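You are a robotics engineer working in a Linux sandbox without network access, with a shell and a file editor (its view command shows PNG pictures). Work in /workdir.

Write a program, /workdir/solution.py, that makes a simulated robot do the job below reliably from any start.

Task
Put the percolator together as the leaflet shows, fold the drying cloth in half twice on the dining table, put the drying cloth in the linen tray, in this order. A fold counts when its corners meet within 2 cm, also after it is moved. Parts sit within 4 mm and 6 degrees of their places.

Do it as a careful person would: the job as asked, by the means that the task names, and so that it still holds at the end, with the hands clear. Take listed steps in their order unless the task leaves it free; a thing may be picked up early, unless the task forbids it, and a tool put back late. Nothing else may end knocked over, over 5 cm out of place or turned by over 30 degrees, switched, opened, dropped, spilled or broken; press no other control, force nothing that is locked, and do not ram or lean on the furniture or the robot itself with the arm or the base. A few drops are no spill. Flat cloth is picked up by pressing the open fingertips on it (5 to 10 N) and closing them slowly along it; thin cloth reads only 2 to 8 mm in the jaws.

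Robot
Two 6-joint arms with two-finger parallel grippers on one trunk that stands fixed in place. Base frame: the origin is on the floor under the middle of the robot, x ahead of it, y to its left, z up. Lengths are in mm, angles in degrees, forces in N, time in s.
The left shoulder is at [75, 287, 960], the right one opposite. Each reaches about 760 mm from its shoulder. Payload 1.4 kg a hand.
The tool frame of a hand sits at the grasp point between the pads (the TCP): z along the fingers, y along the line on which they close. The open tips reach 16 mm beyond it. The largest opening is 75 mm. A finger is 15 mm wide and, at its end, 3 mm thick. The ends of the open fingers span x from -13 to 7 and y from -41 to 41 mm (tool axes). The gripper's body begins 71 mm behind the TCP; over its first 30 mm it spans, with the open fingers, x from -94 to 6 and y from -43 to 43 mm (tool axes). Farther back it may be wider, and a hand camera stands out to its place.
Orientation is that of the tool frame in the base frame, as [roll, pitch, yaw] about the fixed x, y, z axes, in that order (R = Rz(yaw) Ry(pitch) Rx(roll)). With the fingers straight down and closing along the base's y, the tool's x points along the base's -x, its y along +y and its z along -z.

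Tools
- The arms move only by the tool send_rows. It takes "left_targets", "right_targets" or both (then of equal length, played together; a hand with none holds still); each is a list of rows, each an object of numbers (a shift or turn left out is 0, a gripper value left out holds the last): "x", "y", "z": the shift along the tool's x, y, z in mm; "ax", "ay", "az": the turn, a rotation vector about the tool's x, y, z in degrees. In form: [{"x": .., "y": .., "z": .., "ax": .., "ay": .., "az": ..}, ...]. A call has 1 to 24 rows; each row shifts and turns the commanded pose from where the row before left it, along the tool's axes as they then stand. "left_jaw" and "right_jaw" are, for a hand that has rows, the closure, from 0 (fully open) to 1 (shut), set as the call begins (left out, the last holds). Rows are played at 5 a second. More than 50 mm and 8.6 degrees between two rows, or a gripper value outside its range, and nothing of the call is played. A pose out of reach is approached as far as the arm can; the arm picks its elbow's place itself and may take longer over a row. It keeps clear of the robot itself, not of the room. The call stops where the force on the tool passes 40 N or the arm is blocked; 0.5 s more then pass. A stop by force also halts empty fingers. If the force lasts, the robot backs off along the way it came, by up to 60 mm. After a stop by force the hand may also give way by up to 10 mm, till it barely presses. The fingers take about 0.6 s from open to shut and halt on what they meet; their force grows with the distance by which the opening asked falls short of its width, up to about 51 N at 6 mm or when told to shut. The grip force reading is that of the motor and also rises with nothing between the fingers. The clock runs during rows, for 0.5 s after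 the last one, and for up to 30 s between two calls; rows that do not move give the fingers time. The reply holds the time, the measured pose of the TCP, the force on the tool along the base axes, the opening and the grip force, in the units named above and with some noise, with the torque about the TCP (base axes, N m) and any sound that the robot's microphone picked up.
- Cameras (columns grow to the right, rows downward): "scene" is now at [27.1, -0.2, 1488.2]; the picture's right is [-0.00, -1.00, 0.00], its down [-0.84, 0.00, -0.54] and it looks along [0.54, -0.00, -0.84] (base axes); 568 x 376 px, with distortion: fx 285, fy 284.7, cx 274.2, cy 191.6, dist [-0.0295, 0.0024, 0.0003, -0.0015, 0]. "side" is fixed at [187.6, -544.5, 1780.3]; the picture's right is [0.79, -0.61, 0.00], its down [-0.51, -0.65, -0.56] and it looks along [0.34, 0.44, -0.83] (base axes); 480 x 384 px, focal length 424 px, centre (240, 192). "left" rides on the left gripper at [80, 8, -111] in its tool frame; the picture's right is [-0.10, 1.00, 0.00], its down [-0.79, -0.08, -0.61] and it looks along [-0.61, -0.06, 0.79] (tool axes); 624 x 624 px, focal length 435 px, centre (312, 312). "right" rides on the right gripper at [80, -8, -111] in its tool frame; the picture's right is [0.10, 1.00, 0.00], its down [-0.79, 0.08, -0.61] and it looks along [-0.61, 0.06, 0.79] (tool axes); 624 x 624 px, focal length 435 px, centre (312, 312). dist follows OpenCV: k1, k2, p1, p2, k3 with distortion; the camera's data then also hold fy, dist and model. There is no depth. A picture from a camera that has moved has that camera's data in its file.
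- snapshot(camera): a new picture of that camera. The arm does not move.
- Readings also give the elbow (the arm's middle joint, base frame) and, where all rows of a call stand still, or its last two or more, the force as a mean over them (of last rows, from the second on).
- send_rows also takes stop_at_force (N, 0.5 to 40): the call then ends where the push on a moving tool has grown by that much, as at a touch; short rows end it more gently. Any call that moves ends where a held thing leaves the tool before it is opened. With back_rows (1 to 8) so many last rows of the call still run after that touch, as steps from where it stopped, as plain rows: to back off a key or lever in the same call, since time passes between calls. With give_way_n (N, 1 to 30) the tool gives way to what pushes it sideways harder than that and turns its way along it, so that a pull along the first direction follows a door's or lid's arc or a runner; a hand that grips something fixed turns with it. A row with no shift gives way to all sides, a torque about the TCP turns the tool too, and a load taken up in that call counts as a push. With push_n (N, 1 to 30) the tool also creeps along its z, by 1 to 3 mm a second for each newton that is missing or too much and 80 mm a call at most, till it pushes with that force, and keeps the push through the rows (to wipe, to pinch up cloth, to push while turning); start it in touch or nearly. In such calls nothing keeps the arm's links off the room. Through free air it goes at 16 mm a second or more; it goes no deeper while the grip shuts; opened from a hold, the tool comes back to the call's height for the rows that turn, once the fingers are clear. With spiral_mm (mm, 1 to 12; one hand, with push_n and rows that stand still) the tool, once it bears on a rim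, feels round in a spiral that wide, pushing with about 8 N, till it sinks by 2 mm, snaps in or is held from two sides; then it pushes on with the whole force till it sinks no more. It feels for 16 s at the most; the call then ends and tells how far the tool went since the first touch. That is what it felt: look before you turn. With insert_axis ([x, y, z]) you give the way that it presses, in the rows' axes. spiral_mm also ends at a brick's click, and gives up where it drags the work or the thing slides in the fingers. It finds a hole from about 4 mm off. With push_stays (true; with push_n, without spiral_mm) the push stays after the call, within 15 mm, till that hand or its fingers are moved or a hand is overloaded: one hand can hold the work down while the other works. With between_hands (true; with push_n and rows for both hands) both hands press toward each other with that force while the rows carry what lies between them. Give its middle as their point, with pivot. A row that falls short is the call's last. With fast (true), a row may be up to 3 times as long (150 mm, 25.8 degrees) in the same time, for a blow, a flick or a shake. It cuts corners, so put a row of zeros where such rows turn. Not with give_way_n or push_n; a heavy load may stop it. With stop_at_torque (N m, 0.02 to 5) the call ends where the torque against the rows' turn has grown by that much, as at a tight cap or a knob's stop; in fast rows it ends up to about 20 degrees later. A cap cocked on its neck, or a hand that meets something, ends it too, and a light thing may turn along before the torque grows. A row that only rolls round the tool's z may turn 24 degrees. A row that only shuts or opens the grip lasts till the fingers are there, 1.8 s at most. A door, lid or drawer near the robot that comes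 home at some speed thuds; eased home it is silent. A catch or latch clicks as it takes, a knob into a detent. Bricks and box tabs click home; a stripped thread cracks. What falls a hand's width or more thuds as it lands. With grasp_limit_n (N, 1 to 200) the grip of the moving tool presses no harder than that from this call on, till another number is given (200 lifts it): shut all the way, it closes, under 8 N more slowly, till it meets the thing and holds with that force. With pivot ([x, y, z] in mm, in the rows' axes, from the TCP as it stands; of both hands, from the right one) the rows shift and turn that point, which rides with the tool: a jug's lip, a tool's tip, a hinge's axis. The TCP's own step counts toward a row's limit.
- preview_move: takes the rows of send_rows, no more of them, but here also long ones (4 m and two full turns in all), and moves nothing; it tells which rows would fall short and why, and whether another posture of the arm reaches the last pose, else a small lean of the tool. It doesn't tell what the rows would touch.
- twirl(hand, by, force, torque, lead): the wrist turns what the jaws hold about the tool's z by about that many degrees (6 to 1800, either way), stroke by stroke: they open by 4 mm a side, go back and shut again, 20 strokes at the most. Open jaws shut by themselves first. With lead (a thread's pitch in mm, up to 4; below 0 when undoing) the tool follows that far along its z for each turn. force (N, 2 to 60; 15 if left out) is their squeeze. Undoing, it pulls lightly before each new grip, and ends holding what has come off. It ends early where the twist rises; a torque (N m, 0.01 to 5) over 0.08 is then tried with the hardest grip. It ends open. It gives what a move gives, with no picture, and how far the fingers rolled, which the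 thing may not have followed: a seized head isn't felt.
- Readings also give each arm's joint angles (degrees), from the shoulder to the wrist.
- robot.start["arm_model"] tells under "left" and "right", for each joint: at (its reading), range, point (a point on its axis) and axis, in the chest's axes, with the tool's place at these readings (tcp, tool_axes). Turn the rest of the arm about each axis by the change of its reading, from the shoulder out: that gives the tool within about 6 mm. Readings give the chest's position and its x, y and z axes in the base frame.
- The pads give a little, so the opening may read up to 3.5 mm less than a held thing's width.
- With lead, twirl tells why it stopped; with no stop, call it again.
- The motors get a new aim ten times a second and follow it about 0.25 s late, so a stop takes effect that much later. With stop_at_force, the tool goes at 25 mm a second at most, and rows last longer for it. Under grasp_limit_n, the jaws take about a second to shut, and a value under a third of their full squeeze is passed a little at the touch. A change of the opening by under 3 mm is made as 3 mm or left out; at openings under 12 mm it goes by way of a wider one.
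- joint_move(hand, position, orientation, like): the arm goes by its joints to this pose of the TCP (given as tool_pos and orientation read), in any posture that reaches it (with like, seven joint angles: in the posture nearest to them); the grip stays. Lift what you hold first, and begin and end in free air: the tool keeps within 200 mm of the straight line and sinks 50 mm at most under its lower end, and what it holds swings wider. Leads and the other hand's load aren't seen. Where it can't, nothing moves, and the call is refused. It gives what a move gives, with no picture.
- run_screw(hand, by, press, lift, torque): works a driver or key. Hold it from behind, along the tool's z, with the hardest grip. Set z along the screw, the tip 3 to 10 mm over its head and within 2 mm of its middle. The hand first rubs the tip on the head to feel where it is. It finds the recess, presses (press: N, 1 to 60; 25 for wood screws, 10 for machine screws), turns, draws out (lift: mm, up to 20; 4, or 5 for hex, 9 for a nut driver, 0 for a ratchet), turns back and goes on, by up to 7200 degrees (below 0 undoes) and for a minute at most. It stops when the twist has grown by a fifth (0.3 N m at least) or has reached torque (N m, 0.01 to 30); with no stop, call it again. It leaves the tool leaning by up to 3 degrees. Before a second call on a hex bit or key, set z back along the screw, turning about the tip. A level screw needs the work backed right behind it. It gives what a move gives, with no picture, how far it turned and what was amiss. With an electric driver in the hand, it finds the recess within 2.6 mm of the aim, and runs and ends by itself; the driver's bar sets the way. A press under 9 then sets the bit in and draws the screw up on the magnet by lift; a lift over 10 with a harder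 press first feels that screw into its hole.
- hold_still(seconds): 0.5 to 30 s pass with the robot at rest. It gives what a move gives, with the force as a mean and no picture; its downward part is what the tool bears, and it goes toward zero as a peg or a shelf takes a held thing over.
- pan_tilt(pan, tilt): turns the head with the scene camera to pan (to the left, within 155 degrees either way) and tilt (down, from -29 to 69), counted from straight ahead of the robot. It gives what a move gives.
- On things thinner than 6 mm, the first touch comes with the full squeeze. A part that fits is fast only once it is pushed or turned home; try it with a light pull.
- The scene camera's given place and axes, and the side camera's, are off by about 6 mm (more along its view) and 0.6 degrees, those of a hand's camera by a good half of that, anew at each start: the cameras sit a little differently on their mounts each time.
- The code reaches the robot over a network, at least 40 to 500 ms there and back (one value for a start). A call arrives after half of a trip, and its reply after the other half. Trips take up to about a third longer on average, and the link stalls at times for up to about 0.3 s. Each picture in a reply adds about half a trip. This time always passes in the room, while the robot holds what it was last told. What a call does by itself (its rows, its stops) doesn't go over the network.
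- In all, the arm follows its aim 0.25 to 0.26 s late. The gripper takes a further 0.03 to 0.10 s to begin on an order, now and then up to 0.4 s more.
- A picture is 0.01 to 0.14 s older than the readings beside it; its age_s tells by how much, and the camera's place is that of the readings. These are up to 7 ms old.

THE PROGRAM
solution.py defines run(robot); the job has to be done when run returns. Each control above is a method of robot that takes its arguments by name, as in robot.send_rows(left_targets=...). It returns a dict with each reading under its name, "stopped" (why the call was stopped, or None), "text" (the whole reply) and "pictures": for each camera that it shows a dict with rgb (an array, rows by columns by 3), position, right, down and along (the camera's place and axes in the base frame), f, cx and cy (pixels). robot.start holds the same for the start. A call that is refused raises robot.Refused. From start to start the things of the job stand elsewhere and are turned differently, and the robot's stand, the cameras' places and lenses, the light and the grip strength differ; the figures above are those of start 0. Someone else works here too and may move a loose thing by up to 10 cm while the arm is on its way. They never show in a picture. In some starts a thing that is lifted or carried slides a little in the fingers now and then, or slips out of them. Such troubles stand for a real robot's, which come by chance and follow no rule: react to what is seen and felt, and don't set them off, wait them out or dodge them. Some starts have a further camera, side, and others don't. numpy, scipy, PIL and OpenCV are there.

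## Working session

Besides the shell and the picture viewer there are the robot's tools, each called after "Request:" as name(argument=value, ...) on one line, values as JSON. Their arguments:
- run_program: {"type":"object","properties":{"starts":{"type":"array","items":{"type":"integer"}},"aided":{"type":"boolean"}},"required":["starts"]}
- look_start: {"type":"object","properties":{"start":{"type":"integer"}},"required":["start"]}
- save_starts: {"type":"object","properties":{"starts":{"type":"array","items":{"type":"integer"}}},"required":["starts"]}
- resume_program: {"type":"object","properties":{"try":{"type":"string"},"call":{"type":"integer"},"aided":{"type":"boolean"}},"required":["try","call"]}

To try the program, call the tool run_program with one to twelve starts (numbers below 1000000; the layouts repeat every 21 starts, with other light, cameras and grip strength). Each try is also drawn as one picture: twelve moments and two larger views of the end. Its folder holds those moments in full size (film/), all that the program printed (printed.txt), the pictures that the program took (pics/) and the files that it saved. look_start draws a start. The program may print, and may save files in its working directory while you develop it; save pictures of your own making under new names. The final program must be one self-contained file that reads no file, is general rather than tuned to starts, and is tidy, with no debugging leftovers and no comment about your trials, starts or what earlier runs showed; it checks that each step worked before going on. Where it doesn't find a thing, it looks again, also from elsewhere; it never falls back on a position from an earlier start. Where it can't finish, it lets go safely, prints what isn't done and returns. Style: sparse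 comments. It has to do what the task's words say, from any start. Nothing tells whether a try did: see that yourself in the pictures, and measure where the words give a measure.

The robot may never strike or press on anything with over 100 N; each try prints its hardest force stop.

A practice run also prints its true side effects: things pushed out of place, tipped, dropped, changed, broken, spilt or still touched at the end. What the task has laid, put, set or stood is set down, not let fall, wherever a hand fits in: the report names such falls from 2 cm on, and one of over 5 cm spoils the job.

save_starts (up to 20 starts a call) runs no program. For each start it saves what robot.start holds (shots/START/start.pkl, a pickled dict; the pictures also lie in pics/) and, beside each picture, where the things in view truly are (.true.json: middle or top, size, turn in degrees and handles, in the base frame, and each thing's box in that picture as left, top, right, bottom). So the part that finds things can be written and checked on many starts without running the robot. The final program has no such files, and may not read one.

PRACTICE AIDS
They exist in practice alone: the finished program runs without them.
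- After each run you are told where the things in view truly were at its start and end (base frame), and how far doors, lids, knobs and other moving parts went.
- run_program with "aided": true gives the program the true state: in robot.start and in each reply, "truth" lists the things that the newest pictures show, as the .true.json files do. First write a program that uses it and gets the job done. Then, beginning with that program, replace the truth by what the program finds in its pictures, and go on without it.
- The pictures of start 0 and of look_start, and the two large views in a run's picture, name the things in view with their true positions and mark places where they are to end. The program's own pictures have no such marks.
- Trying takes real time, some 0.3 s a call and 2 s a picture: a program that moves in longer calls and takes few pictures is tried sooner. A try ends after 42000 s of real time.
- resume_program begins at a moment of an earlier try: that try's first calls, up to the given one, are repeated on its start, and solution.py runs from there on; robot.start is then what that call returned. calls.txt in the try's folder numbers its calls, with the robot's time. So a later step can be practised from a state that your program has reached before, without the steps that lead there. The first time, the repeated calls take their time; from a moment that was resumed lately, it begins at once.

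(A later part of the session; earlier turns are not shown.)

View /workdir/pics/m.png

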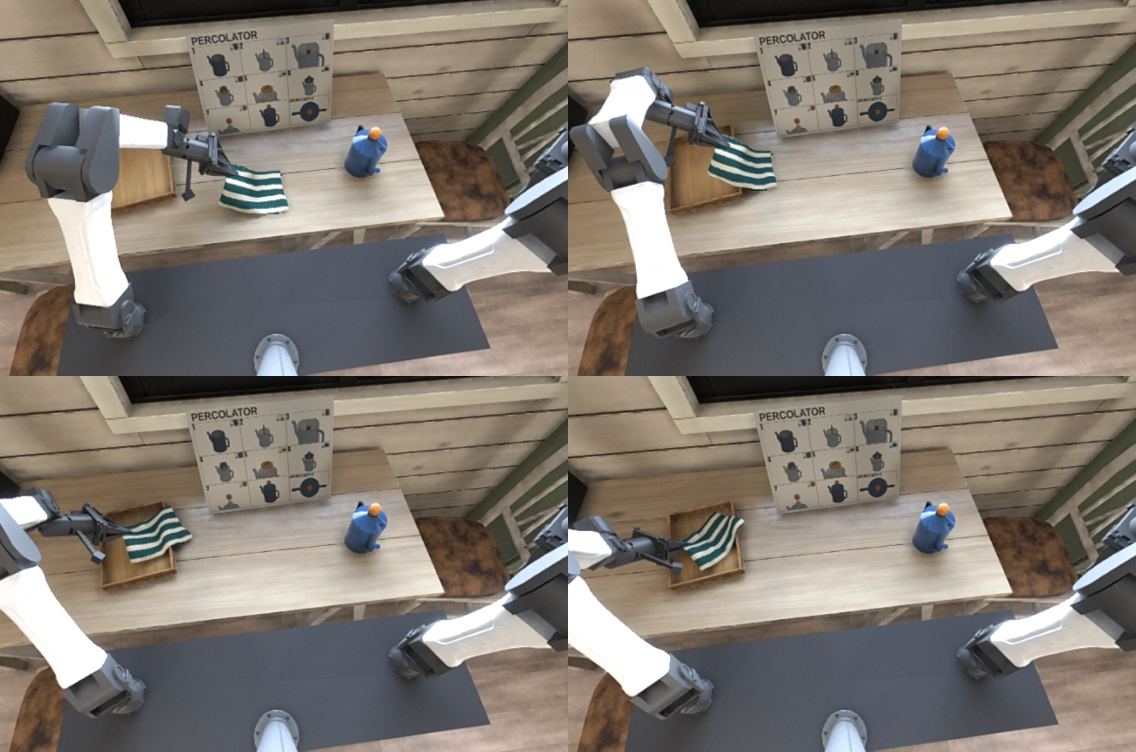

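```bash
cd /workdir && wc -l dev/src/*.py && cat dev/src/g_fold.py
```

```text
   251 dev/src/a_core.py
    69 dev/src/a_debug.py
   559 dev/src/b_vision.py
   110 dev/src/c_room.py
   106 dev/src/d_drive.py
   204 dev/src/e_find.py
   297 dev/src/f_assemble.py
   370 dev/src/g_fold.py
    36 dev/src/y_run.py
  2002 total


class Folder(Assembler):
    """Folds the cloth with both hands and lays it in the tray."""

    ridged = False

    def reach(self, goals, step=22.0, **options):
        """Fingertips to their places, straight and in step; a hand leans where it must."""
        ends = {arm: arm.reading_for(*arm.stance(*goal)) for arm, goal in goals.items()}
        count, paths = max(len(between(arm.aim, end, step)) for arm, end in ends.items()), {}
        for arm, end in ends.items():
            p, R = map(np.array, zip(*between(arm.aim, end, step, count=count)))
            poses = [arm.aim, *zip(*arm.stance(p + 16 * R[..., 2], R, arm.chain))]
            paths[arm] = [pose for a, b in zip(poses, poses[1:]) for pose in between(a, b, 45, 8.3)]
        return self.play(paths, **options)

    def press(self, arms, drop, force):
        """Lower the fingertips by drop and press them down, without tilting the hands."""
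        paths = {}
        for arm in arms:
            (shift, turn), touch = arm.lead(-force * UP), (arm.aim[0] - drop * UP, arm.aim[1])
            paths[arm] = between(arm.aim, touch, 7) + between(touch, (touch[0] + shift, turn @ touch[1]), 20, count=3)
        self.play(paths, rest=2)

    def squeeze(self, arms, width, rest, **options):
        closures = {arm.side + "_jaw": float(1 - width / 75) for arm in arms}
        return self.play({arm: [] for arm in arms}, rest, **closures, **options)

    def outlooks(self):
        """Pictures of the whole table, from more and more places."""
        for arm in self.arms.values():
            self.park(arm)
        yield self.view("scene")
        if "side" in self.robot.start["pictures"]:
            yield self.view("side")
        for pan, tilt in ((25, 55), (-10, 50), (5, 60)):
            self.take(self.robot.pan_tilt(pan=pan, tilt=tilt))
            self.belief.loosen(["scene"], [1, 1, 1] + [0.2 * DEG] * 3)
            yield self.view("scene")

    def find_cloth(self):
        tray_seen = cloth_seen = False
        for view in self.outlooks():
            tray_seen = tray_seen or self.find_furniture(view)
            points = view.cloth()
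            points = points[(np.abs(points - [450, 50, TABLE]) < [320, 480, 10]).all(1)]
            if len(points) > 1500 and not cloth_seen:
                points = points[norm(points - np.median(points, 0)) < 290]
                middle, size, yaw = cv2.minAreaRect(np.float32(points[:, :2]))
                self.cloth.put(middle, (yaw + 90 * (size[0] > size[1]) + 90) % 180 - 90, 8)
                match = self.cloth.fit(view, self.covers(view))
                cloth_seen = (np.abs(np.sort(size) - 2 * Cloth.HALF) < 45 + 25 * self.ridged).all()
                LOG("cloth", len(points), middle, size, match, self.belief["cloth"])  #D
            if tray_seen and cloth_seen:
                return
        raise Trouble("the tray was not found" if cloth_seen else "the cloth was not found lying flat")

    def sight_cloth(self, arm):
        """Look at the cloth, which must still be where it was."""
        view = self.view(arm.side)
        match = self.cloth.fit(view, self.covers(view))
        strays = self.cloth.strays(view)
        LOG("  cloth", arm.side, match, strays, self.belief["cloth"][:2], self.belief["cloth"][2] / DEG)  #D
        SHOW(self, view, [self.cloth], {"cloth": match})  #D
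        if match < 0.4 and not self.ridged or strays > 0.02:
            raise Trouble("the cloth is not where it was")
        return view

    def pinch_stance(self, arm):
        """How far from the middle this hand pinches the cloth, and its tool axes there."""
< truncated lines 147-208 >
        crease = np.array([max(345, self.room.leaflet.foot[0] - 300), np.clip(self.parts["pot"].at()[1] + 309, middle[1] - 10, middle[1] + 45), TABLE])
        for place, R in ((middle + 35 * UP, axes), (middle + 140 * UP, axes), (crease + [170, 0, 140], EYE),
                         (crease + [100, 0, 105], EYE), (crease + 9 * UP, EYE), (crease + 6 * UP, EYE)):
            self.reach({arm: (place + span * R[:, 1], R @ tool) for arm, (span, tool) in holds.items()}, 25)
            self.require_hold(*hands)
        self.jaws(self.right, 19, rest=5)
        self.nudge(self.right, -50 * self.right.pose()[1][:, 2])
        self.travel(self.right, np.array([250, self.right.tip()[1] - 250, 1000.0]), facing(0, 10))
        PICS(self, "strip", "left", look=False)  #D

    def turn(self):
        """The left hand lifts its end of the strip and turns it over like a page."""
        hold = self.left.tip() * [1, 1, 0] + TABLE * UP
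        for shift, yaw, pitch in (([10, 0, 100], 80, 0), ([40, 0, 175], 20, 0), ([70, -20, 180], -50, 0),
                                  ([85, -40, 175], -100, 0), ([85, -40, 183], -100, 20)):
            self.reach({self.left: (hold + shift, facing(yaw, pitch + self.lean))}, 25)
            self.require_hold(self.left)

    def find_flap(self, view, half, guess, height, yaw=0.0, within=60):
        """The free corner of the layer on top, and axes: outward across the stripes, and along them to the crease."""
        xs, ys = guess[:2, None] + [-within, within + 1]
        corner, yaw, score = self.sweep(view, np.float32(view.teal()), self.cloth.flap_marks(half, height), xs, ys, yaw + np.arange(-20, 21, 10), 0.1)
        LOG("flap", corner, yaw, score)  #D
        if score < 0.55:
            raise Trouble("the cloth does not lie as it should")
        corner, axes, match = self.cloth.fit_flap(view, self.covers(view), half, corner, yaw, height)
        SHOW(self, view, [self.cloth], {"cloth": match})  #D
        return corner, axes

    def held_corner(self):
        """Where the corner stands out of the right hand's jaws, in their plane, from the fingertips."""
        view, (_, R), tip = self.view("left"), self.right.pose(), self.right.tip()
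        offsets = grid(np.arange(-20, 70, 0.5), [0], np.arange(-60, 30, 0.5))[:, 0]
        pixels = view.project(tip + offsets @ R.T)
        teal = np.uint8((sample(np.float32(view.teal()), pixels) > 0.5) & view.shows(pixels, 0))
        points = offsets[cv2.morphologyEx(teal, cv2.MORPH_OPEN, np.ones((3, 3))) > 0]
        return points[(points @ [0.7, 0, -0.7]).argmax()] if len(points) > 200 else np.zeros(3)

    def lay(self, corner, axes, held, steps):
        """Both hands carry their end of the strip over the other end; gives the right hand's last goal."""
        yaw = heading(axes[:, 1])
        for l_place, pitch, roll, r_place, tip, turn in steps:
            R = rot(axes @ [-tip, turn, 0] * DEG) @ facing(yaw - 22, 90, -90)
            goal = corner + axes @ r_place - R @ held * [1, 1, 0], R
            self.reach({self.left: (corner + axes @ l_place, rot(-roll * DEG * axes[:, 1]) @ facing(yaw - 180, pitch + self.lean)), self.right: goal}, 20)
        return goal

    def take_corners(self, corner, axes):
        """The right hand clamps the two corners that hang from the left, and shows them to the left hand's camera."""
        left, right, R = self.left, self.right, facing(80, 63)
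        hang, place = (left.tip(), left.pose()[1]), left.tip() + [0, PAR("cy", -54), -84]
        steps = [([-70, 188, 178], 25, 10, [-15, 155, 100], 15, 55), ([-85, 180, 165], 30, 10, [-22, 150, 105], 35, 0)]
        self.jaws(right, 75)
        self.travel(right, *right.stance(place - 90 * level(80) + 10 * UP, R))
        for _ in range(3):
            self.reach({right: (place, R)}, 10)
            self.settle(right, *right.stance(place, R))
            self.jaws(right, 30, rest=2)
            self.jaws(right, 0, rest=6, grasp_limit_n=40)
            change = np.array([-10, 0, 15])
            if 1.2 < right.width < 3.2:
                self.lay(corner, axes, np.zeros(3), steps)
                held = self.held_corner()
                CORNERS(self, "held", False); LOG("held", held, right.width, *[(c + self.off - right.tip()) @ right.pose()[1] for c in _T.get("cloth", {}).get("own_corners", [])[2:]])  #D
                if 12 < held[0] < 46 and -48 < held[2] < -5:
                    return held - 0.75 * np.clip(held - [24, 0, -19], -6, 6) * [1, 0, 0]
                change = held - [27, 0, -22] if held[0] > 12 else np.array([-22, 0, 0])
                self.lay(corner, axes, np.zeros(3), steps[:1])
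                self.reach({left: hang, right: (place, R)}, 20)
            self.jaws(right, 75)
            place = place + R @ change
            self.reach({right: (place - 70 * level(80), R)}, 15)
        raise Trouble("the hanging corners could not be taken")

    def fold_again(self):
        left, right = self.left, self.right
        self.turn()
        corner, axes = self.find_flap(self.view("scene"), 1, left.tip() + [5, -200, 0], 3)
        CORNERS(self, "turned", False); LOG("lying", corner, heading(axes[:, 1]), "hang", np.mean(_T["cloth"]["own_corners"][2:], 0) + self.off - left.tip() if "cloth" in _T else "")  #D
        KEEP(self, "turned")  #D
        held, yaw = self.take_corners(corner, axes), heading(axes[:, 1])
        goal = self.lay(corner + axes @ [PAR("ax", -6), PAR("ay", -2), 0], axes, held,
                        [([-107, 165, 135], 28, 35, [0, 122, 112], 35, 10), ([-112, 110, 100], 28, 45, [0, 66, 88], 35, 20),
                         ([-112, 65, 50], 28, 45, [0, 20, 42], 35, 22), ([-112, 45, 22], 28, 45, [0, 0, PAR("rz", 18)], 35, 22)])
        self.require_hold(left, right)
        self.jaws(left, 20, rest=5)
        self.nudge(left, axes @ [-15, 0, 30], step=15)
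        self.reach({left: (corner + axes @ [-40, 150, 150], facing(yaw - 180, 0))}, left_jaw=0.0)
        self.settle(right, *right.stance(*goal), within=1.5, tries=2)
        PICS(self, "left off", "left", look=False)  #D
        self.jaws(right, 12, rest=5)
        self.nudge(right, 3 * UP - 36 * level(yaw - 23), step=8)
        LOG("gap", self.room.clearance(right, right.q, table=50), corner - self.parts["pot"].at())  #D
        self.reach({right: (right.tip() + 20 * UP, right.pose()[1])})
        LOG("gap", self.room.clearance(right, right.q, table=50))  #D
        self.reach({right: (corner + axes @ [-40, -10, 90], facing(60, 50, -45))})
        self.flap = corner, axes

    def measure_pack(self):
        """Check the folded cloth from above; gives the length from its corners to the second crease."""
        arm, (corner, axes) = self.left, self.flap
        for _ in range(3):
            if norm(arm.tip() - corner - axes @ [-40, 150, 150]) > 15:
                self.travel(arm, *arm.stance(corner + axes @ [-40, 150, 150], facing(heading(axes[:, 1]) - 180, 0)))
            view = self.view("left")
            points = (view.cloth(TABLE + 6) - corner) @ axes
            points = points[norm(points - [-70, 95, 0]) < 260]
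            if len(points) < 2000:
                raise Trouble("the folded cloth is not where it was")
            shift = axes @ [np.percentile(points[:, 0], 99.5), np.percentile(points[:, 1], 0.5) + 5, 0]
            corner = corner + shift
            LOG("pack shift", shift)  #D
            if norm(shift) < 35:
                break
        self.flap = corner, axes = self.find_flap(view, -1, corner, 7, heading(axes[:, 0]), 12)
        across, along, _ = ((view.cloth(TABLE + 6) - corner) @ axes).T
        band = along[(np.abs(across + 35) < 30) & (np.abs(along - 100) < 160)]
        first, length = np.percentile(band, [0.2, 99.8])
        CORNERS(self, "folded", False); LOG("length", first, length, np.percentile(across[np.abs(along - 20) < 40], [0.2, 99.8]), heading(axes[:, 1]))  #D
        if first < -30 or not 165 < length < 212:
            raise Trouble("the corners of the cloth do not meet")
        return length

    def overlap(self):
        """How far the cloth reaches in between the left hand's fingers."""
        view, offsets = self.view("left"), grid([-35], np.arange(-26, 26, 0.5), np.arange(-75, 20, 0.5))[0]
        teal = sample(np.float32(view.teal()), view.project(self.left.tip() + offsets @ self.left.pose()[1].T)) > 0.5
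        return np.max(-offsets[cv2.morphologyEx(np.uint8(teal), cv2.MORPH_OPEN, np.ones((5, 5))) > 0, 2], initial=0)

    def scoop(self):
        """The right hand pins the cloth while the left slices a finger under the second crease and shuts on it."""
        left, right, length = self.left, self.right, self.measure_pack()
        corner, axes = self.flap
        edge, yaw = corner + axes @ [-PAR("b", 35), length, 0], heading(axes[:, 1]) - 180

        def lower_tip(depth, height, side=0, width=55):
            """The flattest stance that is clear of the tray, with the lower fingertip this far under the crease."""
            R = facing(yaw, np.arange(60.0, 44.0, -3.0), -90)
            tips = edge + axes @ [side, -depth, height] + width / 2 * R[..., 1] * np.sign(R[:, 2:, 1])
            k = np.argmax(np.r_[self.room.clearance(left, left.solve(tips - 16 * R[..., 2], R)[0], width, table=30)[:-1] > 4, True])
            return tips[k], R[k]

        start = [lower_tip(-12, height) for height in (8, 0)]
        self.jaws(left, 55, rest=1)
        self.travel(left, *left.stance(start[1][0] + 50 * UP, start[1][1]))
        pin = edge + axes @ [PAR("pb", -25), -PAR("pa", 92), 24], facing(70, 45, -90)
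        self.jaws(right, 0, rest=1)
        self.travel(right, *right.stance(pin[0] + 20 * UP, pin[1]))
        self.reach({right: pin, left: start[0]}, 10)
        self.settle(right, *right.stance(*pin), within=2, tries=2)
        self.press([right], 16, PAR("pin", 6))
        for extra in (0, 5, -4, 9):
            depth = PAR("d", 42) + extra
            self.reach({left: lower_tip(-12, -5)}, 4)
            for k, reached in enumerate(np.linspace(4, depth, PAR("n", 5))):
                self.reach({left: lower_tip(reached, -5, -45 * (k % 2))}, 6)
            overlap = self.overlap()
            CORNERS(self, "scooped", False); LOG("  at", overlap, (left.tip() - lower_tip(depth, 0)[0]) @ axes, left.force, (right.tip() - corner) @ axes, right.force, np.arccos(-left.pose()[1][2, 2]) / DEG)  #D
            if overlap > PAR("least", 30):
                for width in (32, 24, 16, 8, 3):
                    self.reach({left: lower_tip(depth - 4 + PAR("creep", 0) * (55 - width), PAR("rise", 0.55) * (55 - width) - 5, 0, width)}, 30,
                               left_jaw=1 - width / 75 if width > 3 else 1.0, grasp_limit_n=40)
                self.jaws(left, 0, rest=4)
                PICS(self, "gripped", "left", look=False); LOG("  grip", left.width)  #D
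                if 3.2 < left.width < 8.6:
                    break
            self.reach({left: lower_tip(depth - 15, 12)}, 10, left_jaw=1 - 55 / 75)
            self.reach({left: start[0]}, 10)
        self.nudge(right, axes @ [0, -20, 60], step=15)
        self.require_hold(left, least=3.2)
        self.park(right)
        self.reach({left: (left.tip() * [1, 1, 0] + (TABLE + 70) * UP, facing(yaw, 55, -90))})
        PICS(self, "lifted", "scene", look=False)  #D
        self.require_hold(left, least=3.2)

    def in_tray(self, ahead, aside, height, yaw, pitch, spin=-90):
        """A goal for the fingertips that counts from the middle of the tray, ahead along its length."""
        middle, axes = self.room.tray.pose()
        turn = (heading(axes[:, 0]) + 90) % 180 - 90
        return middle + rot(UP * turn * DEG) @ [ahead, aside, height], facing(turn + yaw, pitch, spin)

    def carry(self):
        """Draw the cloth over the rim and round into the tray, its corners trailing."""
        arm = self.left
        self.reach({arm: (self.in_tray(PAR("u2", -15), -110, 100, 0, 0)[0], facing(heading(arm.pose()[1][:, 2]), 50, -90))})
        for goal in PAR("path", ((25, -50, 85, -75, 45), (20, 0, 55, -60, 45), (-5, 38, 45, -35, 45), (-40, 54, 25, 0, 45))):
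            PICS(self, ("to", *goal[:2]), "scene", look=False)  #D
            self.require_hold(arm, least=3.2)
            self.reach({arm: self.in_tray(*goal)})
        self.put_down()

    def put_down(self):
        """The upper finger pins the cloth to the tray's floor while the lower one swings out from under it."""
        arm = self.left
        for width, pitch, height in ((0, 30, 13), (12, 15, 12), (22, 4, 10), (34, 0, 10), (46, 0, 10), (58, 0, 10)):
            self.reach({arm: self.in_tray(PAR("u", -52) - width / 2, PAR("v", 54), height, PAR("yaw", 4), pitch)}, 10, left_jaw=1 - width / 75)
            LOG("  down", (arm.tip() - self.room.tray.pose()[0]) @ self.in_tray(0, 0, 0, 0, 180, 0)[1], arm.force, arm.width)  #D
        self.nudge(arm, 70 * UP, step=12)
        self.reach({arm: self.in_tray(-50, 0, 160, 0, 0, 0)}, left_jaw=0.0)
        C = PICS(self, "RESULT", "left", look=False); LOG("in tray", (C.mean(0) + self.off - self.room.tray.pose()[0]) @ self.in_tray(0, 0, 0, 0, 180, 0)[1] if C is not None else "", _T.get("cloth", {}).get("top_z"))  #D

    def release_cloth(self):
        """Bring down what the fingers hold of the cloth, open them and draw them away."""
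        holding = [arm for arm in self.arms.values() if 1.2 < arm.width < 13 and not arm.load]
        if holding:
            drop = min(arm.tip()[2] - TABLE - 18 - 30 * (self.room.distance(arm.tip() * [1, 1, 0] + (TABLE + 20) * UP) < 40) for arm in holding)
            if drop > 12:
                self.play({arm: between(arm.aim, (arm.aim[0] - drop * UP, arm.aim[1]), 20) for arm in holding}, stop_at_force=15)
        for arm in self.arms.values():
            if arm in holding:
                self.jaws(arm, 62 if arm.pose()[1][2, 2] < -0.9 else 20, rest=5)
            if arm in holding or arm.tip()[2] < TABLE + 60:
                self.nudge(arm, 20 * UP - 35 * arm.pose()[1][:, 2], step=15)
                self.nudge(arm, 40 * UP)

    def fold(self):
        for left_over in range(4, -1, -1):
            self.find_cloth()
            self.off = (self.cloth.at(0, 0, 0) - np.mean(_T["cloth"]["own_corners"], 0)) * [1, 1, 0] if "cloth" in _T else 0; C0 = np.mean(_T["cloth"]["own_corners"], 0) if "cloth" in _T else 0; KEEP(self, "flat")  #D
            try:
                self.pinch()
                self.off = (self.cloth.at(0, 0, 0) - C0) * [1, 1, 0]  #D
                self.fold_once()
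                break
            except Trouble as trouble:
                LOG("TROUBLE", trouble)  #D
                if not left_over:
                    raise trouble
                self.release_cloth()
        if PAR("stop", 0) == 1: raise Trouble("stop")  #D
        self.fold_again()
        KEEP(self, "folded")  #D

    def stow(self):
        self.scoop()
        KEEP(self, "scooped")  #D
        self.carry()
```

```bash
cd /workdir && cat dev/src/y_run.py dev/src/f_assemble.py
```

```text
class Job(Folder):
    """The whole job, step by step."""

    def build(self):
        self.survey()
        if PAR("fake", 0): self.parts["lid"].put([0, 0, 108], 1, self.parts["pot"]); self.parts["knob"].put([0, 0, 37.4], 1, self.parts["lid"]); return  #D
        self.assemble()
        KEEP(self, "assembled")  #D

    def withdraw(self):
        """Set down what the hands hold and take them clear."""
        if self.right.load:
            self.recover(self.right.load)
        self.release_cloth()
        for arm in self.arms.values():
            self.park(arm)


def run(robot):
    NOTE(robot.start); _LOG[2] = 0; NEXTPAR(robot)  #D
    job = Job(robot)
    steps = [(job.build, "put the percolator together"), (job.fold, "fold the cloth twice"), (job.stow, "put the cloth in the tray")]
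    try:
        while steps:
            steps[0][0]()
            steps.pop(0)
        print("Done.")
    except (Trouble, robot.Refused) as trouble:
        LOG("GAVE UP", trouble)  #D
        print(f"Stopped: {trouble}. Not done: {'; '.join(words for _, words in steps)}.")
    try:
        job.withdraw()
    except (Trouble, robot.Refused) as trouble:
        print(f"The hands could not be parked: {trouble}.")


# Per part: the height of the fingertips on it and its width there; the heights of its foot over the table where it
# meets what takes it and where it is seated; what takes it, and its play there.
Step = namedtuple("Step", "grip width entry seat taker play")
STEPS = {
    "stem": Step(106.0, 9.6, 115.0, 4.0, "pot", 1.7),
    "spring": Step(6.0, 17.2, 135.0, 55.0, "stem", 0.7),
    "cup": Step(27.0, 58.0, 135.0, 75.0, "stem", 0.35),
    "plate": Step(5.5, 22.0, 135.0, 115.0, "stem", 0.35),
    "lid": Step(35.0, 29.0, 115.0, 108.0, "pot", 1.2),
    "knob": Step(10.5, 29.7, 153.6, 145.4, "lid", 0.5),
}
PITCHES = np.arange(0.0, 61.0, 5.0)
SWINGS = np.arange(-100.0, 101.0, 10.0)


def grip_place(name, foot, R):
    return foot + (STEPS[name].grip + 0.35 * jaw_gap(name) * np.abs(R[..., 2:, 1])) * UP - 15 * R[..., 2]


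def jaw_gap(name):
    return min(STEPS[name].width + 20, 75)


def held_pitch(part):
    return np.abs(PITCHES - np.arccos(-part.frame[2, 2]) / DEG).argmin()


class Assembler(Finder):
    """Stacks the parts in the pot with the right hand."""

    def stances(self, name, foot, lifts, width, wanted, skip, lean=0.0):
        """For every pitch: the cost and the tool axes of the best stance to hold a part on a plumb line over foot."""
        arm, yaws = self.right, heading(foot - self.right.base) + SWINGS
        R = rot(level(yaws) * lean * DEG) @ facing(yaws, PITCHES[:, None])
        q, miss = arm.solve(grip_place(name, foot + np.reshape(lifts, (-1, 1, 1, 1)) * UP, R), R)
        gap = self.room.clearance(arm, q, width, skip, load=False, table=20).min(0)
        cramped = np.maximum(6 - np.minimum(q - arm.limits[0], arm.limits[1] - q).min((0, -1)) / DEG, 0)
        cost = (40 * np.square(np.maximum(1 - gap / wanted, 0)) + 100 * (gap < 2) + 200 * (miss.max(0) > 0.5)
                + 1.5 * cramped + 0.2 * np.maximum(45 - q[..., 2].min(0) / DEG, 0) + 0.05 * np.abs(SWINGS) + 0.4 * abs(lean))
        self.gaps = gap[np.arange(len(PITCHES)), cost.argmin(1)]  #D
        return cost.min(1), R[np.arange(len(PITCHES)), cost.argmin(1)]

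    def pick_stances(self, part, foot, leans=(0,)):
        skip = self.stack() + [part] if foot[2] > TABLE + 20 else [part]
        costs, axes = (np.array(column) for column in zip(*(
            self.stances(part.name, foot, (0, 15, 40), jaw_gap(part.name), 14, skip, lean) for lean in leans)))
        return costs.min(0), axes[costs.argmin(0), np.arange(len(PITCHES))]

    def fit_stances(self, part):
        _, width, entry, seat, _, _ = STEPS[part.name]
        lifts = (seat + 12 * (part.name == "spring"), entry, max(entry, 135) + 22)
        return self.stances(part.name, self.parts["pot"].at(), lifts, width + 5, 6, [part] + [p for p in self.stack() if p.seated])

    def plan(self, part):
        """Tool axes for taking the part and for putting it, and the spot for a change of grip where one is needed."""
        pick_cost, pick_R = self.pick_stances(part, part.at(), (0, -12, 12, -24, 24) if part.name == "spring" else (0,))
        fit_cost, fit_R = self.fit_stances(part)
        fit_cost = fit_cost + 0.25 * np.abs(PITCHES - 10)
        k = (pick_cost + fit_cost).argmin()
        best = pick_cost[k] + fit_cost[k] - 20, pick_R[k], fit_R[k], None
        LOG("plan", PITCHES[k], pick_cost[k], fit_cost[k])  #D
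        if pick_cost[k] + fit_cost[k] > (pick_cost + 0.1 * PITCHES).min() + fit_cost.min() + 20:
            for spot in self.free_spots(part):
                spot_cost, spot_R = self.pick_stances(part, spot)
                costs = pick_cost + spot_cost + 0.1 * PITCHES + (spot_cost + fit_cost).min()
                k = costs.argmin()
                if costs[k] < best[0]:
                    best = costs[k], pick_R[k], spot_R[k], spot
                    LOG("plan staged", PITCHES[k], pick_cost[k], spot_cost[k], costs[k], spot)  #D
        if best[0] > 190:
            raise Trouble(f"the {part.name} is out of reach")
        return best[1:]

    def free_spots(self, part, count=8):
        """Bare spots of the table, between the places where things have stood."""
        spots = np.array([a + t * (b - a) for a, b in itertools.permutations(self.first_places, 2) for t in (0, 0.2, 0.4)])
        cloth = np.vstack([self.scene.cloth()[::5], [0, 0, 0]])
        room = np.minimum(self.room.distance(spots + 15 * UP, [part]), norm(spots[:, None] - cloth).min(1) + 30)
        merit = np.minimum(room - part.shape.radius, 70) - 0.3 * np.abs(norm((spots - self.right.base)[:, :2]) - 430).clip(70)
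        merit[room < part.shape.radius + 25] = -np.inf
        for _ in range(count):
            if merit.max() > -np.inf:
                spot = spots[merit.argmax()]
                merit[norm(spots - spot) < 35] = -np.inf
                yield spot

    def sight(self, part):
        """Look at a part that is about to be taken, which must still be where it was."""
        before = part.at()
        self.belief.loosen([part.name], [1.5, 1.5, 0, 0, 0])
        if (self.scan(self.view("right"), part).get(part.name) or 0) < MATCH:
            part.sure = False
        if not part.sure or norm(part.at() - before) > 15:
            raise Trouble(f"the {part.name} is not where it was")

    def pick(self, part, R):
        arm, name = self.right, part.name
        self.jaws(arm, jaw_gap(name))
        self.travel(arm, grip_place(name, part.at() + 42 * UP, R), R)
        for lift in (16, 0):
            self.sight(part)
            self.glide(arm, grip_place(name, part.at() + lift * UP, R), R, 12)
        self.sight(part)
        self.settle(arm, grip_place(name, part.at(), R), R)
        LOG("miss", (arm.pose()[0] - grip_place(name, part.at(), R)) @ rot(UP * heading(R[:, 1]) * DEG - UP * np.pi / 2))  #D
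        self.jaws(arm, 0, rest=8, grasp_limit_n=25)
        LOG("width", arm.width, self.reply["right_grip_force"])  #D
        if not -4.5 < arm.width - STEPS[name].width < 2:
            part.sure = False
            raise Trouble(f"the jaws missed the {name}")
        part.attach(arm)
        arm.load = part
        self.nudge(arm, 30 * UP, step=12)
        self.check(part, first=True)

    def check(self, part, first=False):
        """Measure how the part sits in the hand; tells whether the pot is where it was."""
        arm, belief = self.right, self.belief
        if arm.width < STEPS[part.name].width - 6:
            raise Trouble(f"the {part.name} slipped out")
        view, saved = self.view("right"), belief.save()
        tilts = np.array([0.7, 1] if part.name in ("spring", "knob") else [1.5, 3]) * DEG
        for slid, spread in enumerate(([1 if first else 0.5, 0.7, 0.8, *tilts], [1.5, 1, 5, *(3 * tilts)])):
            belief.reset(part.name, part.hold, spread)
            match, hold = track(view, [part], self.covers(view))[part.name], belief[part.name].copy()
            belief.restore(saved)
            belief.reset(part.name, hold, np.zeros(5))
            if match is None or match > 0.6:
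                break
        if (first or slid) and (match or 0) > MATCH:
            if slid: LOG("SLID", part.hold, hold)  #D
            part.hold = hold
        matches = self.follow_stack(view)
        SHOW(self, view, self.stack() + [part], dict(matches, **{part.name: match}))  #D
        LOG("   off", *self.offset(part), "tilt", part.pose()[1][:2, 2] / DEG, "F", arm.force[2], "hand", hold[:3], hold[3:] / DEG)  #D
        return (matches["pot"] or 0) > MATCH

    def follow_stack(self, view):
        """Fit the pot and the parts in it, which may have shifted within their play."""
        for spread in (0.3, 4.0):
            self.belief.loosen(["pot"], [spread, spread, 0, 0, 0])
            for part in (part for part in self.stack() if part.seated):
                step, shift = STEPS[part.name], 0.7 * self.belief[part.name][:2]
                part.put(np.r_[shift, step.seat - (STEPS[step.taker].seat if step.taker in STEPS else 0)], step.play, part.carrier)
            matches = self.follow(view, self.stack())
            if matches["pot"] is None or matches["pot"] > MATCH:
                break
        return matches

    def goal(self, part, height):
        """Where on the axis of what takes this part its foot would be at this height over the table."""
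        p, R = self.parts[STEPS[part.name].taker].pose()
        return p + R[:, 2] * (TABLE + height - p[2])

    def offset(self, part):
        foot = part.at()
        return (foot - self.goal(part, foot[2] - TABLE))[:2], foot[2] - TABLE

    def steer(self, part, place, hop=True, **options):
        """Bring the held part's foot to a place, upright. A hop leaves the joints' friction alike each time."""
        (foot, R), (tool, tool_R) = part.pose(), self.right.pose()
        turn = np.cross(R[:, 2], UP)
        turn *= hop and norm(turn) > 0.8 * DEG
        via = [7 * UP + 3 * tool_R[:, 1], 3 * UP, 1 * UP] if hop else []
        return self.nudge(self.right, place + rot(turn) @ (tool - foot) - tool, turn, 12, via, rest=2, **options)

    def insert(self, part, bias):
        """Line the part up just over its seat's mouth and lower it; tells whether it went in."""
        entry, arm = STEPS[part.name].entry, self.right
        for k in range(6):
            self.steer(part, self.goal(part, entry + 2.5 + 3 * (k == 0)) + bias)
            self.check(part)
            offset, height = self.offset(part)
            if norm(offset - bias[:2]) < (0.4 if part.name == "knob" else 0.7) and height < entry + 6:
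                break
        self.nudge(arm, (entry - 7 - height) * UP, step=2.5, rest=2)
        self.check(part)
        return self.offset(part)[1] < entry - 3.5

    def lower(self, part, seat):
        """Lower the held part till it bears; gives the height that it has reached."""
        height, stalls = self.offset(part)[1], 0
        while height > seat + 0.3 and stalls < 2:
            target = max(seat - 2.5, height - 25)
            centred = part.name in ("stem", "cup", "lid") and seat > 0 and height < 118 and not stalls
            place = self.parts["pot"].at() if centred else part.at()
            self.steer(part, np.r_[place[:2], TABLE + target], hop=False, stop_at_force=12)
            self.check(part)
            height, before = self.offset(part)[1], height
            stalls += before - height < 1 or height < seat + 1.5
        return height

    def centre(self, cup):
        """By its tube, the cup draws the stem to the middle of the pot."""
        self.lower(cup, STEPS["cup"].seat + 11)
        for _ in range(4):
            shift = (self.parts["pot"].at() - cup.at()) * [1, 1, 0]
            if norm(shift) > 1.2:
                self.nudge(self.right, shift, rest=2)
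                self.check(cup)

    def let_go(self, part, rise):
        self.jaws(self.right, min(STEPS[part.name].width + 7, 75), rest=5)
        self.right.load = None
        part.put(part.at() * [1, 1, 0] + TABLE * UP, 1.5)
        self.nudge(self.right, rise * UP, step=15)

    def set_down(self, part, spot, R):
        arm = self.right
        self.travel(arm, grip_place(part.name, spot + 25 * UP, R), R)
        self.check(part)
        self.steer(part, spot + 12 * UP)
        self.lower(part, 0.0)
        self.let_go(part, 42)

    def fit(self, part, R):
        arm, entry, seat = self.right, STEPS[part.name].entry, STEPS[part.name].seat
        for attempt in range(3):
            self.travel(arm, grip_place(part.name, self.parts["pot"].at(max(entry, 135) + 22), R), R)
            if self.check(part):
                break
            LOG("POT LOST")  #D
            self.locate(self.parts["pot"])
            cost, R = (column[held_pitch(part)] for column in self.fit_stances(part))
            if cost > 60 or attempt == 2:
                raise Trouble("the pot is not where it was")
        ahead, aside = np.cross(R[:, 1], UP), R[:, 1]
        for x, y in ((0, 0), (0, 0), (1, 0), (-1, 0), (0, 1), (0, -1), (2, 0), (-2, 0), (1, 1), (-1, -1), (1, -1), (-1, 1), (3, 0), (-3, 0)):
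            LOG("try", x, y)  #D
            if self.insert(part, (0.7 if part.name == "knob" else 1.3) * (x * ahead + y * aside)):
                if part.name == "cup":
                    self.centre(part)
                if self.lower(part, seat + 13 * (part.name == "spring")) < seat + (18 if part.name == "spring" else 3):
                    self.let_go(part, max(entry - seat + 25, 40))
                    return self.confirm(part)
            self.nudge(arm, (entry + 3 - self.offset(part)[1] + np.clip(arm.p[2] - arm.aim[0][2], 0, 20)) * UP, step=12)
            self.check(part)
        raise Trouble(f"the {part.name} does not go in")

    def confirm(self, part):
        """Look whether a part that was let go has stayed on its seat."""
        part.put(np.zeros(3), 1, self.parts[STEPS[part.name].taker])
        for swing in (None, 30, -30):
            view = self.view("right") if swing is None else self.lookout(self.right, part.at(), swing, 130)
            matches = self.follow_stack(view)
            SHOW(self, view, self.stack(), matches)  #D
            if (matches[part.name] or 0) > MATCH or not self.in_plain_sight(view, part):
                return
        part.put(part.at() * [1, 1, 0] + TABLE * UP, 20)
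        part.known = part.sure = False
        raise Trouble(f"the {part.name} has not stayed in its place")

    def mount(self, part):
        """Take a part to its seat, or to a spot where it can be taken better."""
        for thing in (self.parts["pot"], part):
            if not thing.sure:
                self.locate(thing)
        pick_R, put_R, spot = self.plan(part)
        self.pick(part, pick_R)
        if spot is None:
            self.fit(part, put_R)
        else:
            self.set_down(part, spot, put_R)

    def recover(self, part):
        """After a mishap: rise clear, and end with an empty hand."""
        arm = self.right
        arm.doubt()
        if arm.load and arm.width < STEPS[part.name].width - 6:
            arm.load, part.sure = None, False
            part.put(part.at() * [1, 1, 0] + TABLE * UP, 20)
        elif not arm.load:
            self.jaws(arm, max(arm.width, jaw_gap(part.name)))
        self.nudge(arm, np.clip(TABLE + 180 - arm.pose()[0][2], 10, 110) * UP, step=15)
        if arm.load:
            self.locate(self.parts["pot"])
            k = held_pitch(part)
            choices = [(cost[k], R[k], spot) for spot in self.free_spots(part, 4) for cost, R in [self.pick_stances(part, spot)]]
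            if choices:
                _, R, spot = min(choices, key=lambda choice: choice[0])
                self.set_down(part, spot, R)

    def assemble(self):
        for part in (self.parts[name] for name in STEPS):
            for _ in range(7):
                if not part.seated:
                    KEEP(self, part.name)  #D
                    try:
                        self.mount(part)
                    except Trouble as trouble:
                        LOG("TROUBLE", trouble)  #D
                        self.recover(part)
            if not part.seated:
                raise Trouble(f"the {part.name} is not in its place")
            LOG("SEATED", part.name, part.at() - self.parts["pot"].at(), TRUE(part.name, "pot"))  #D
```

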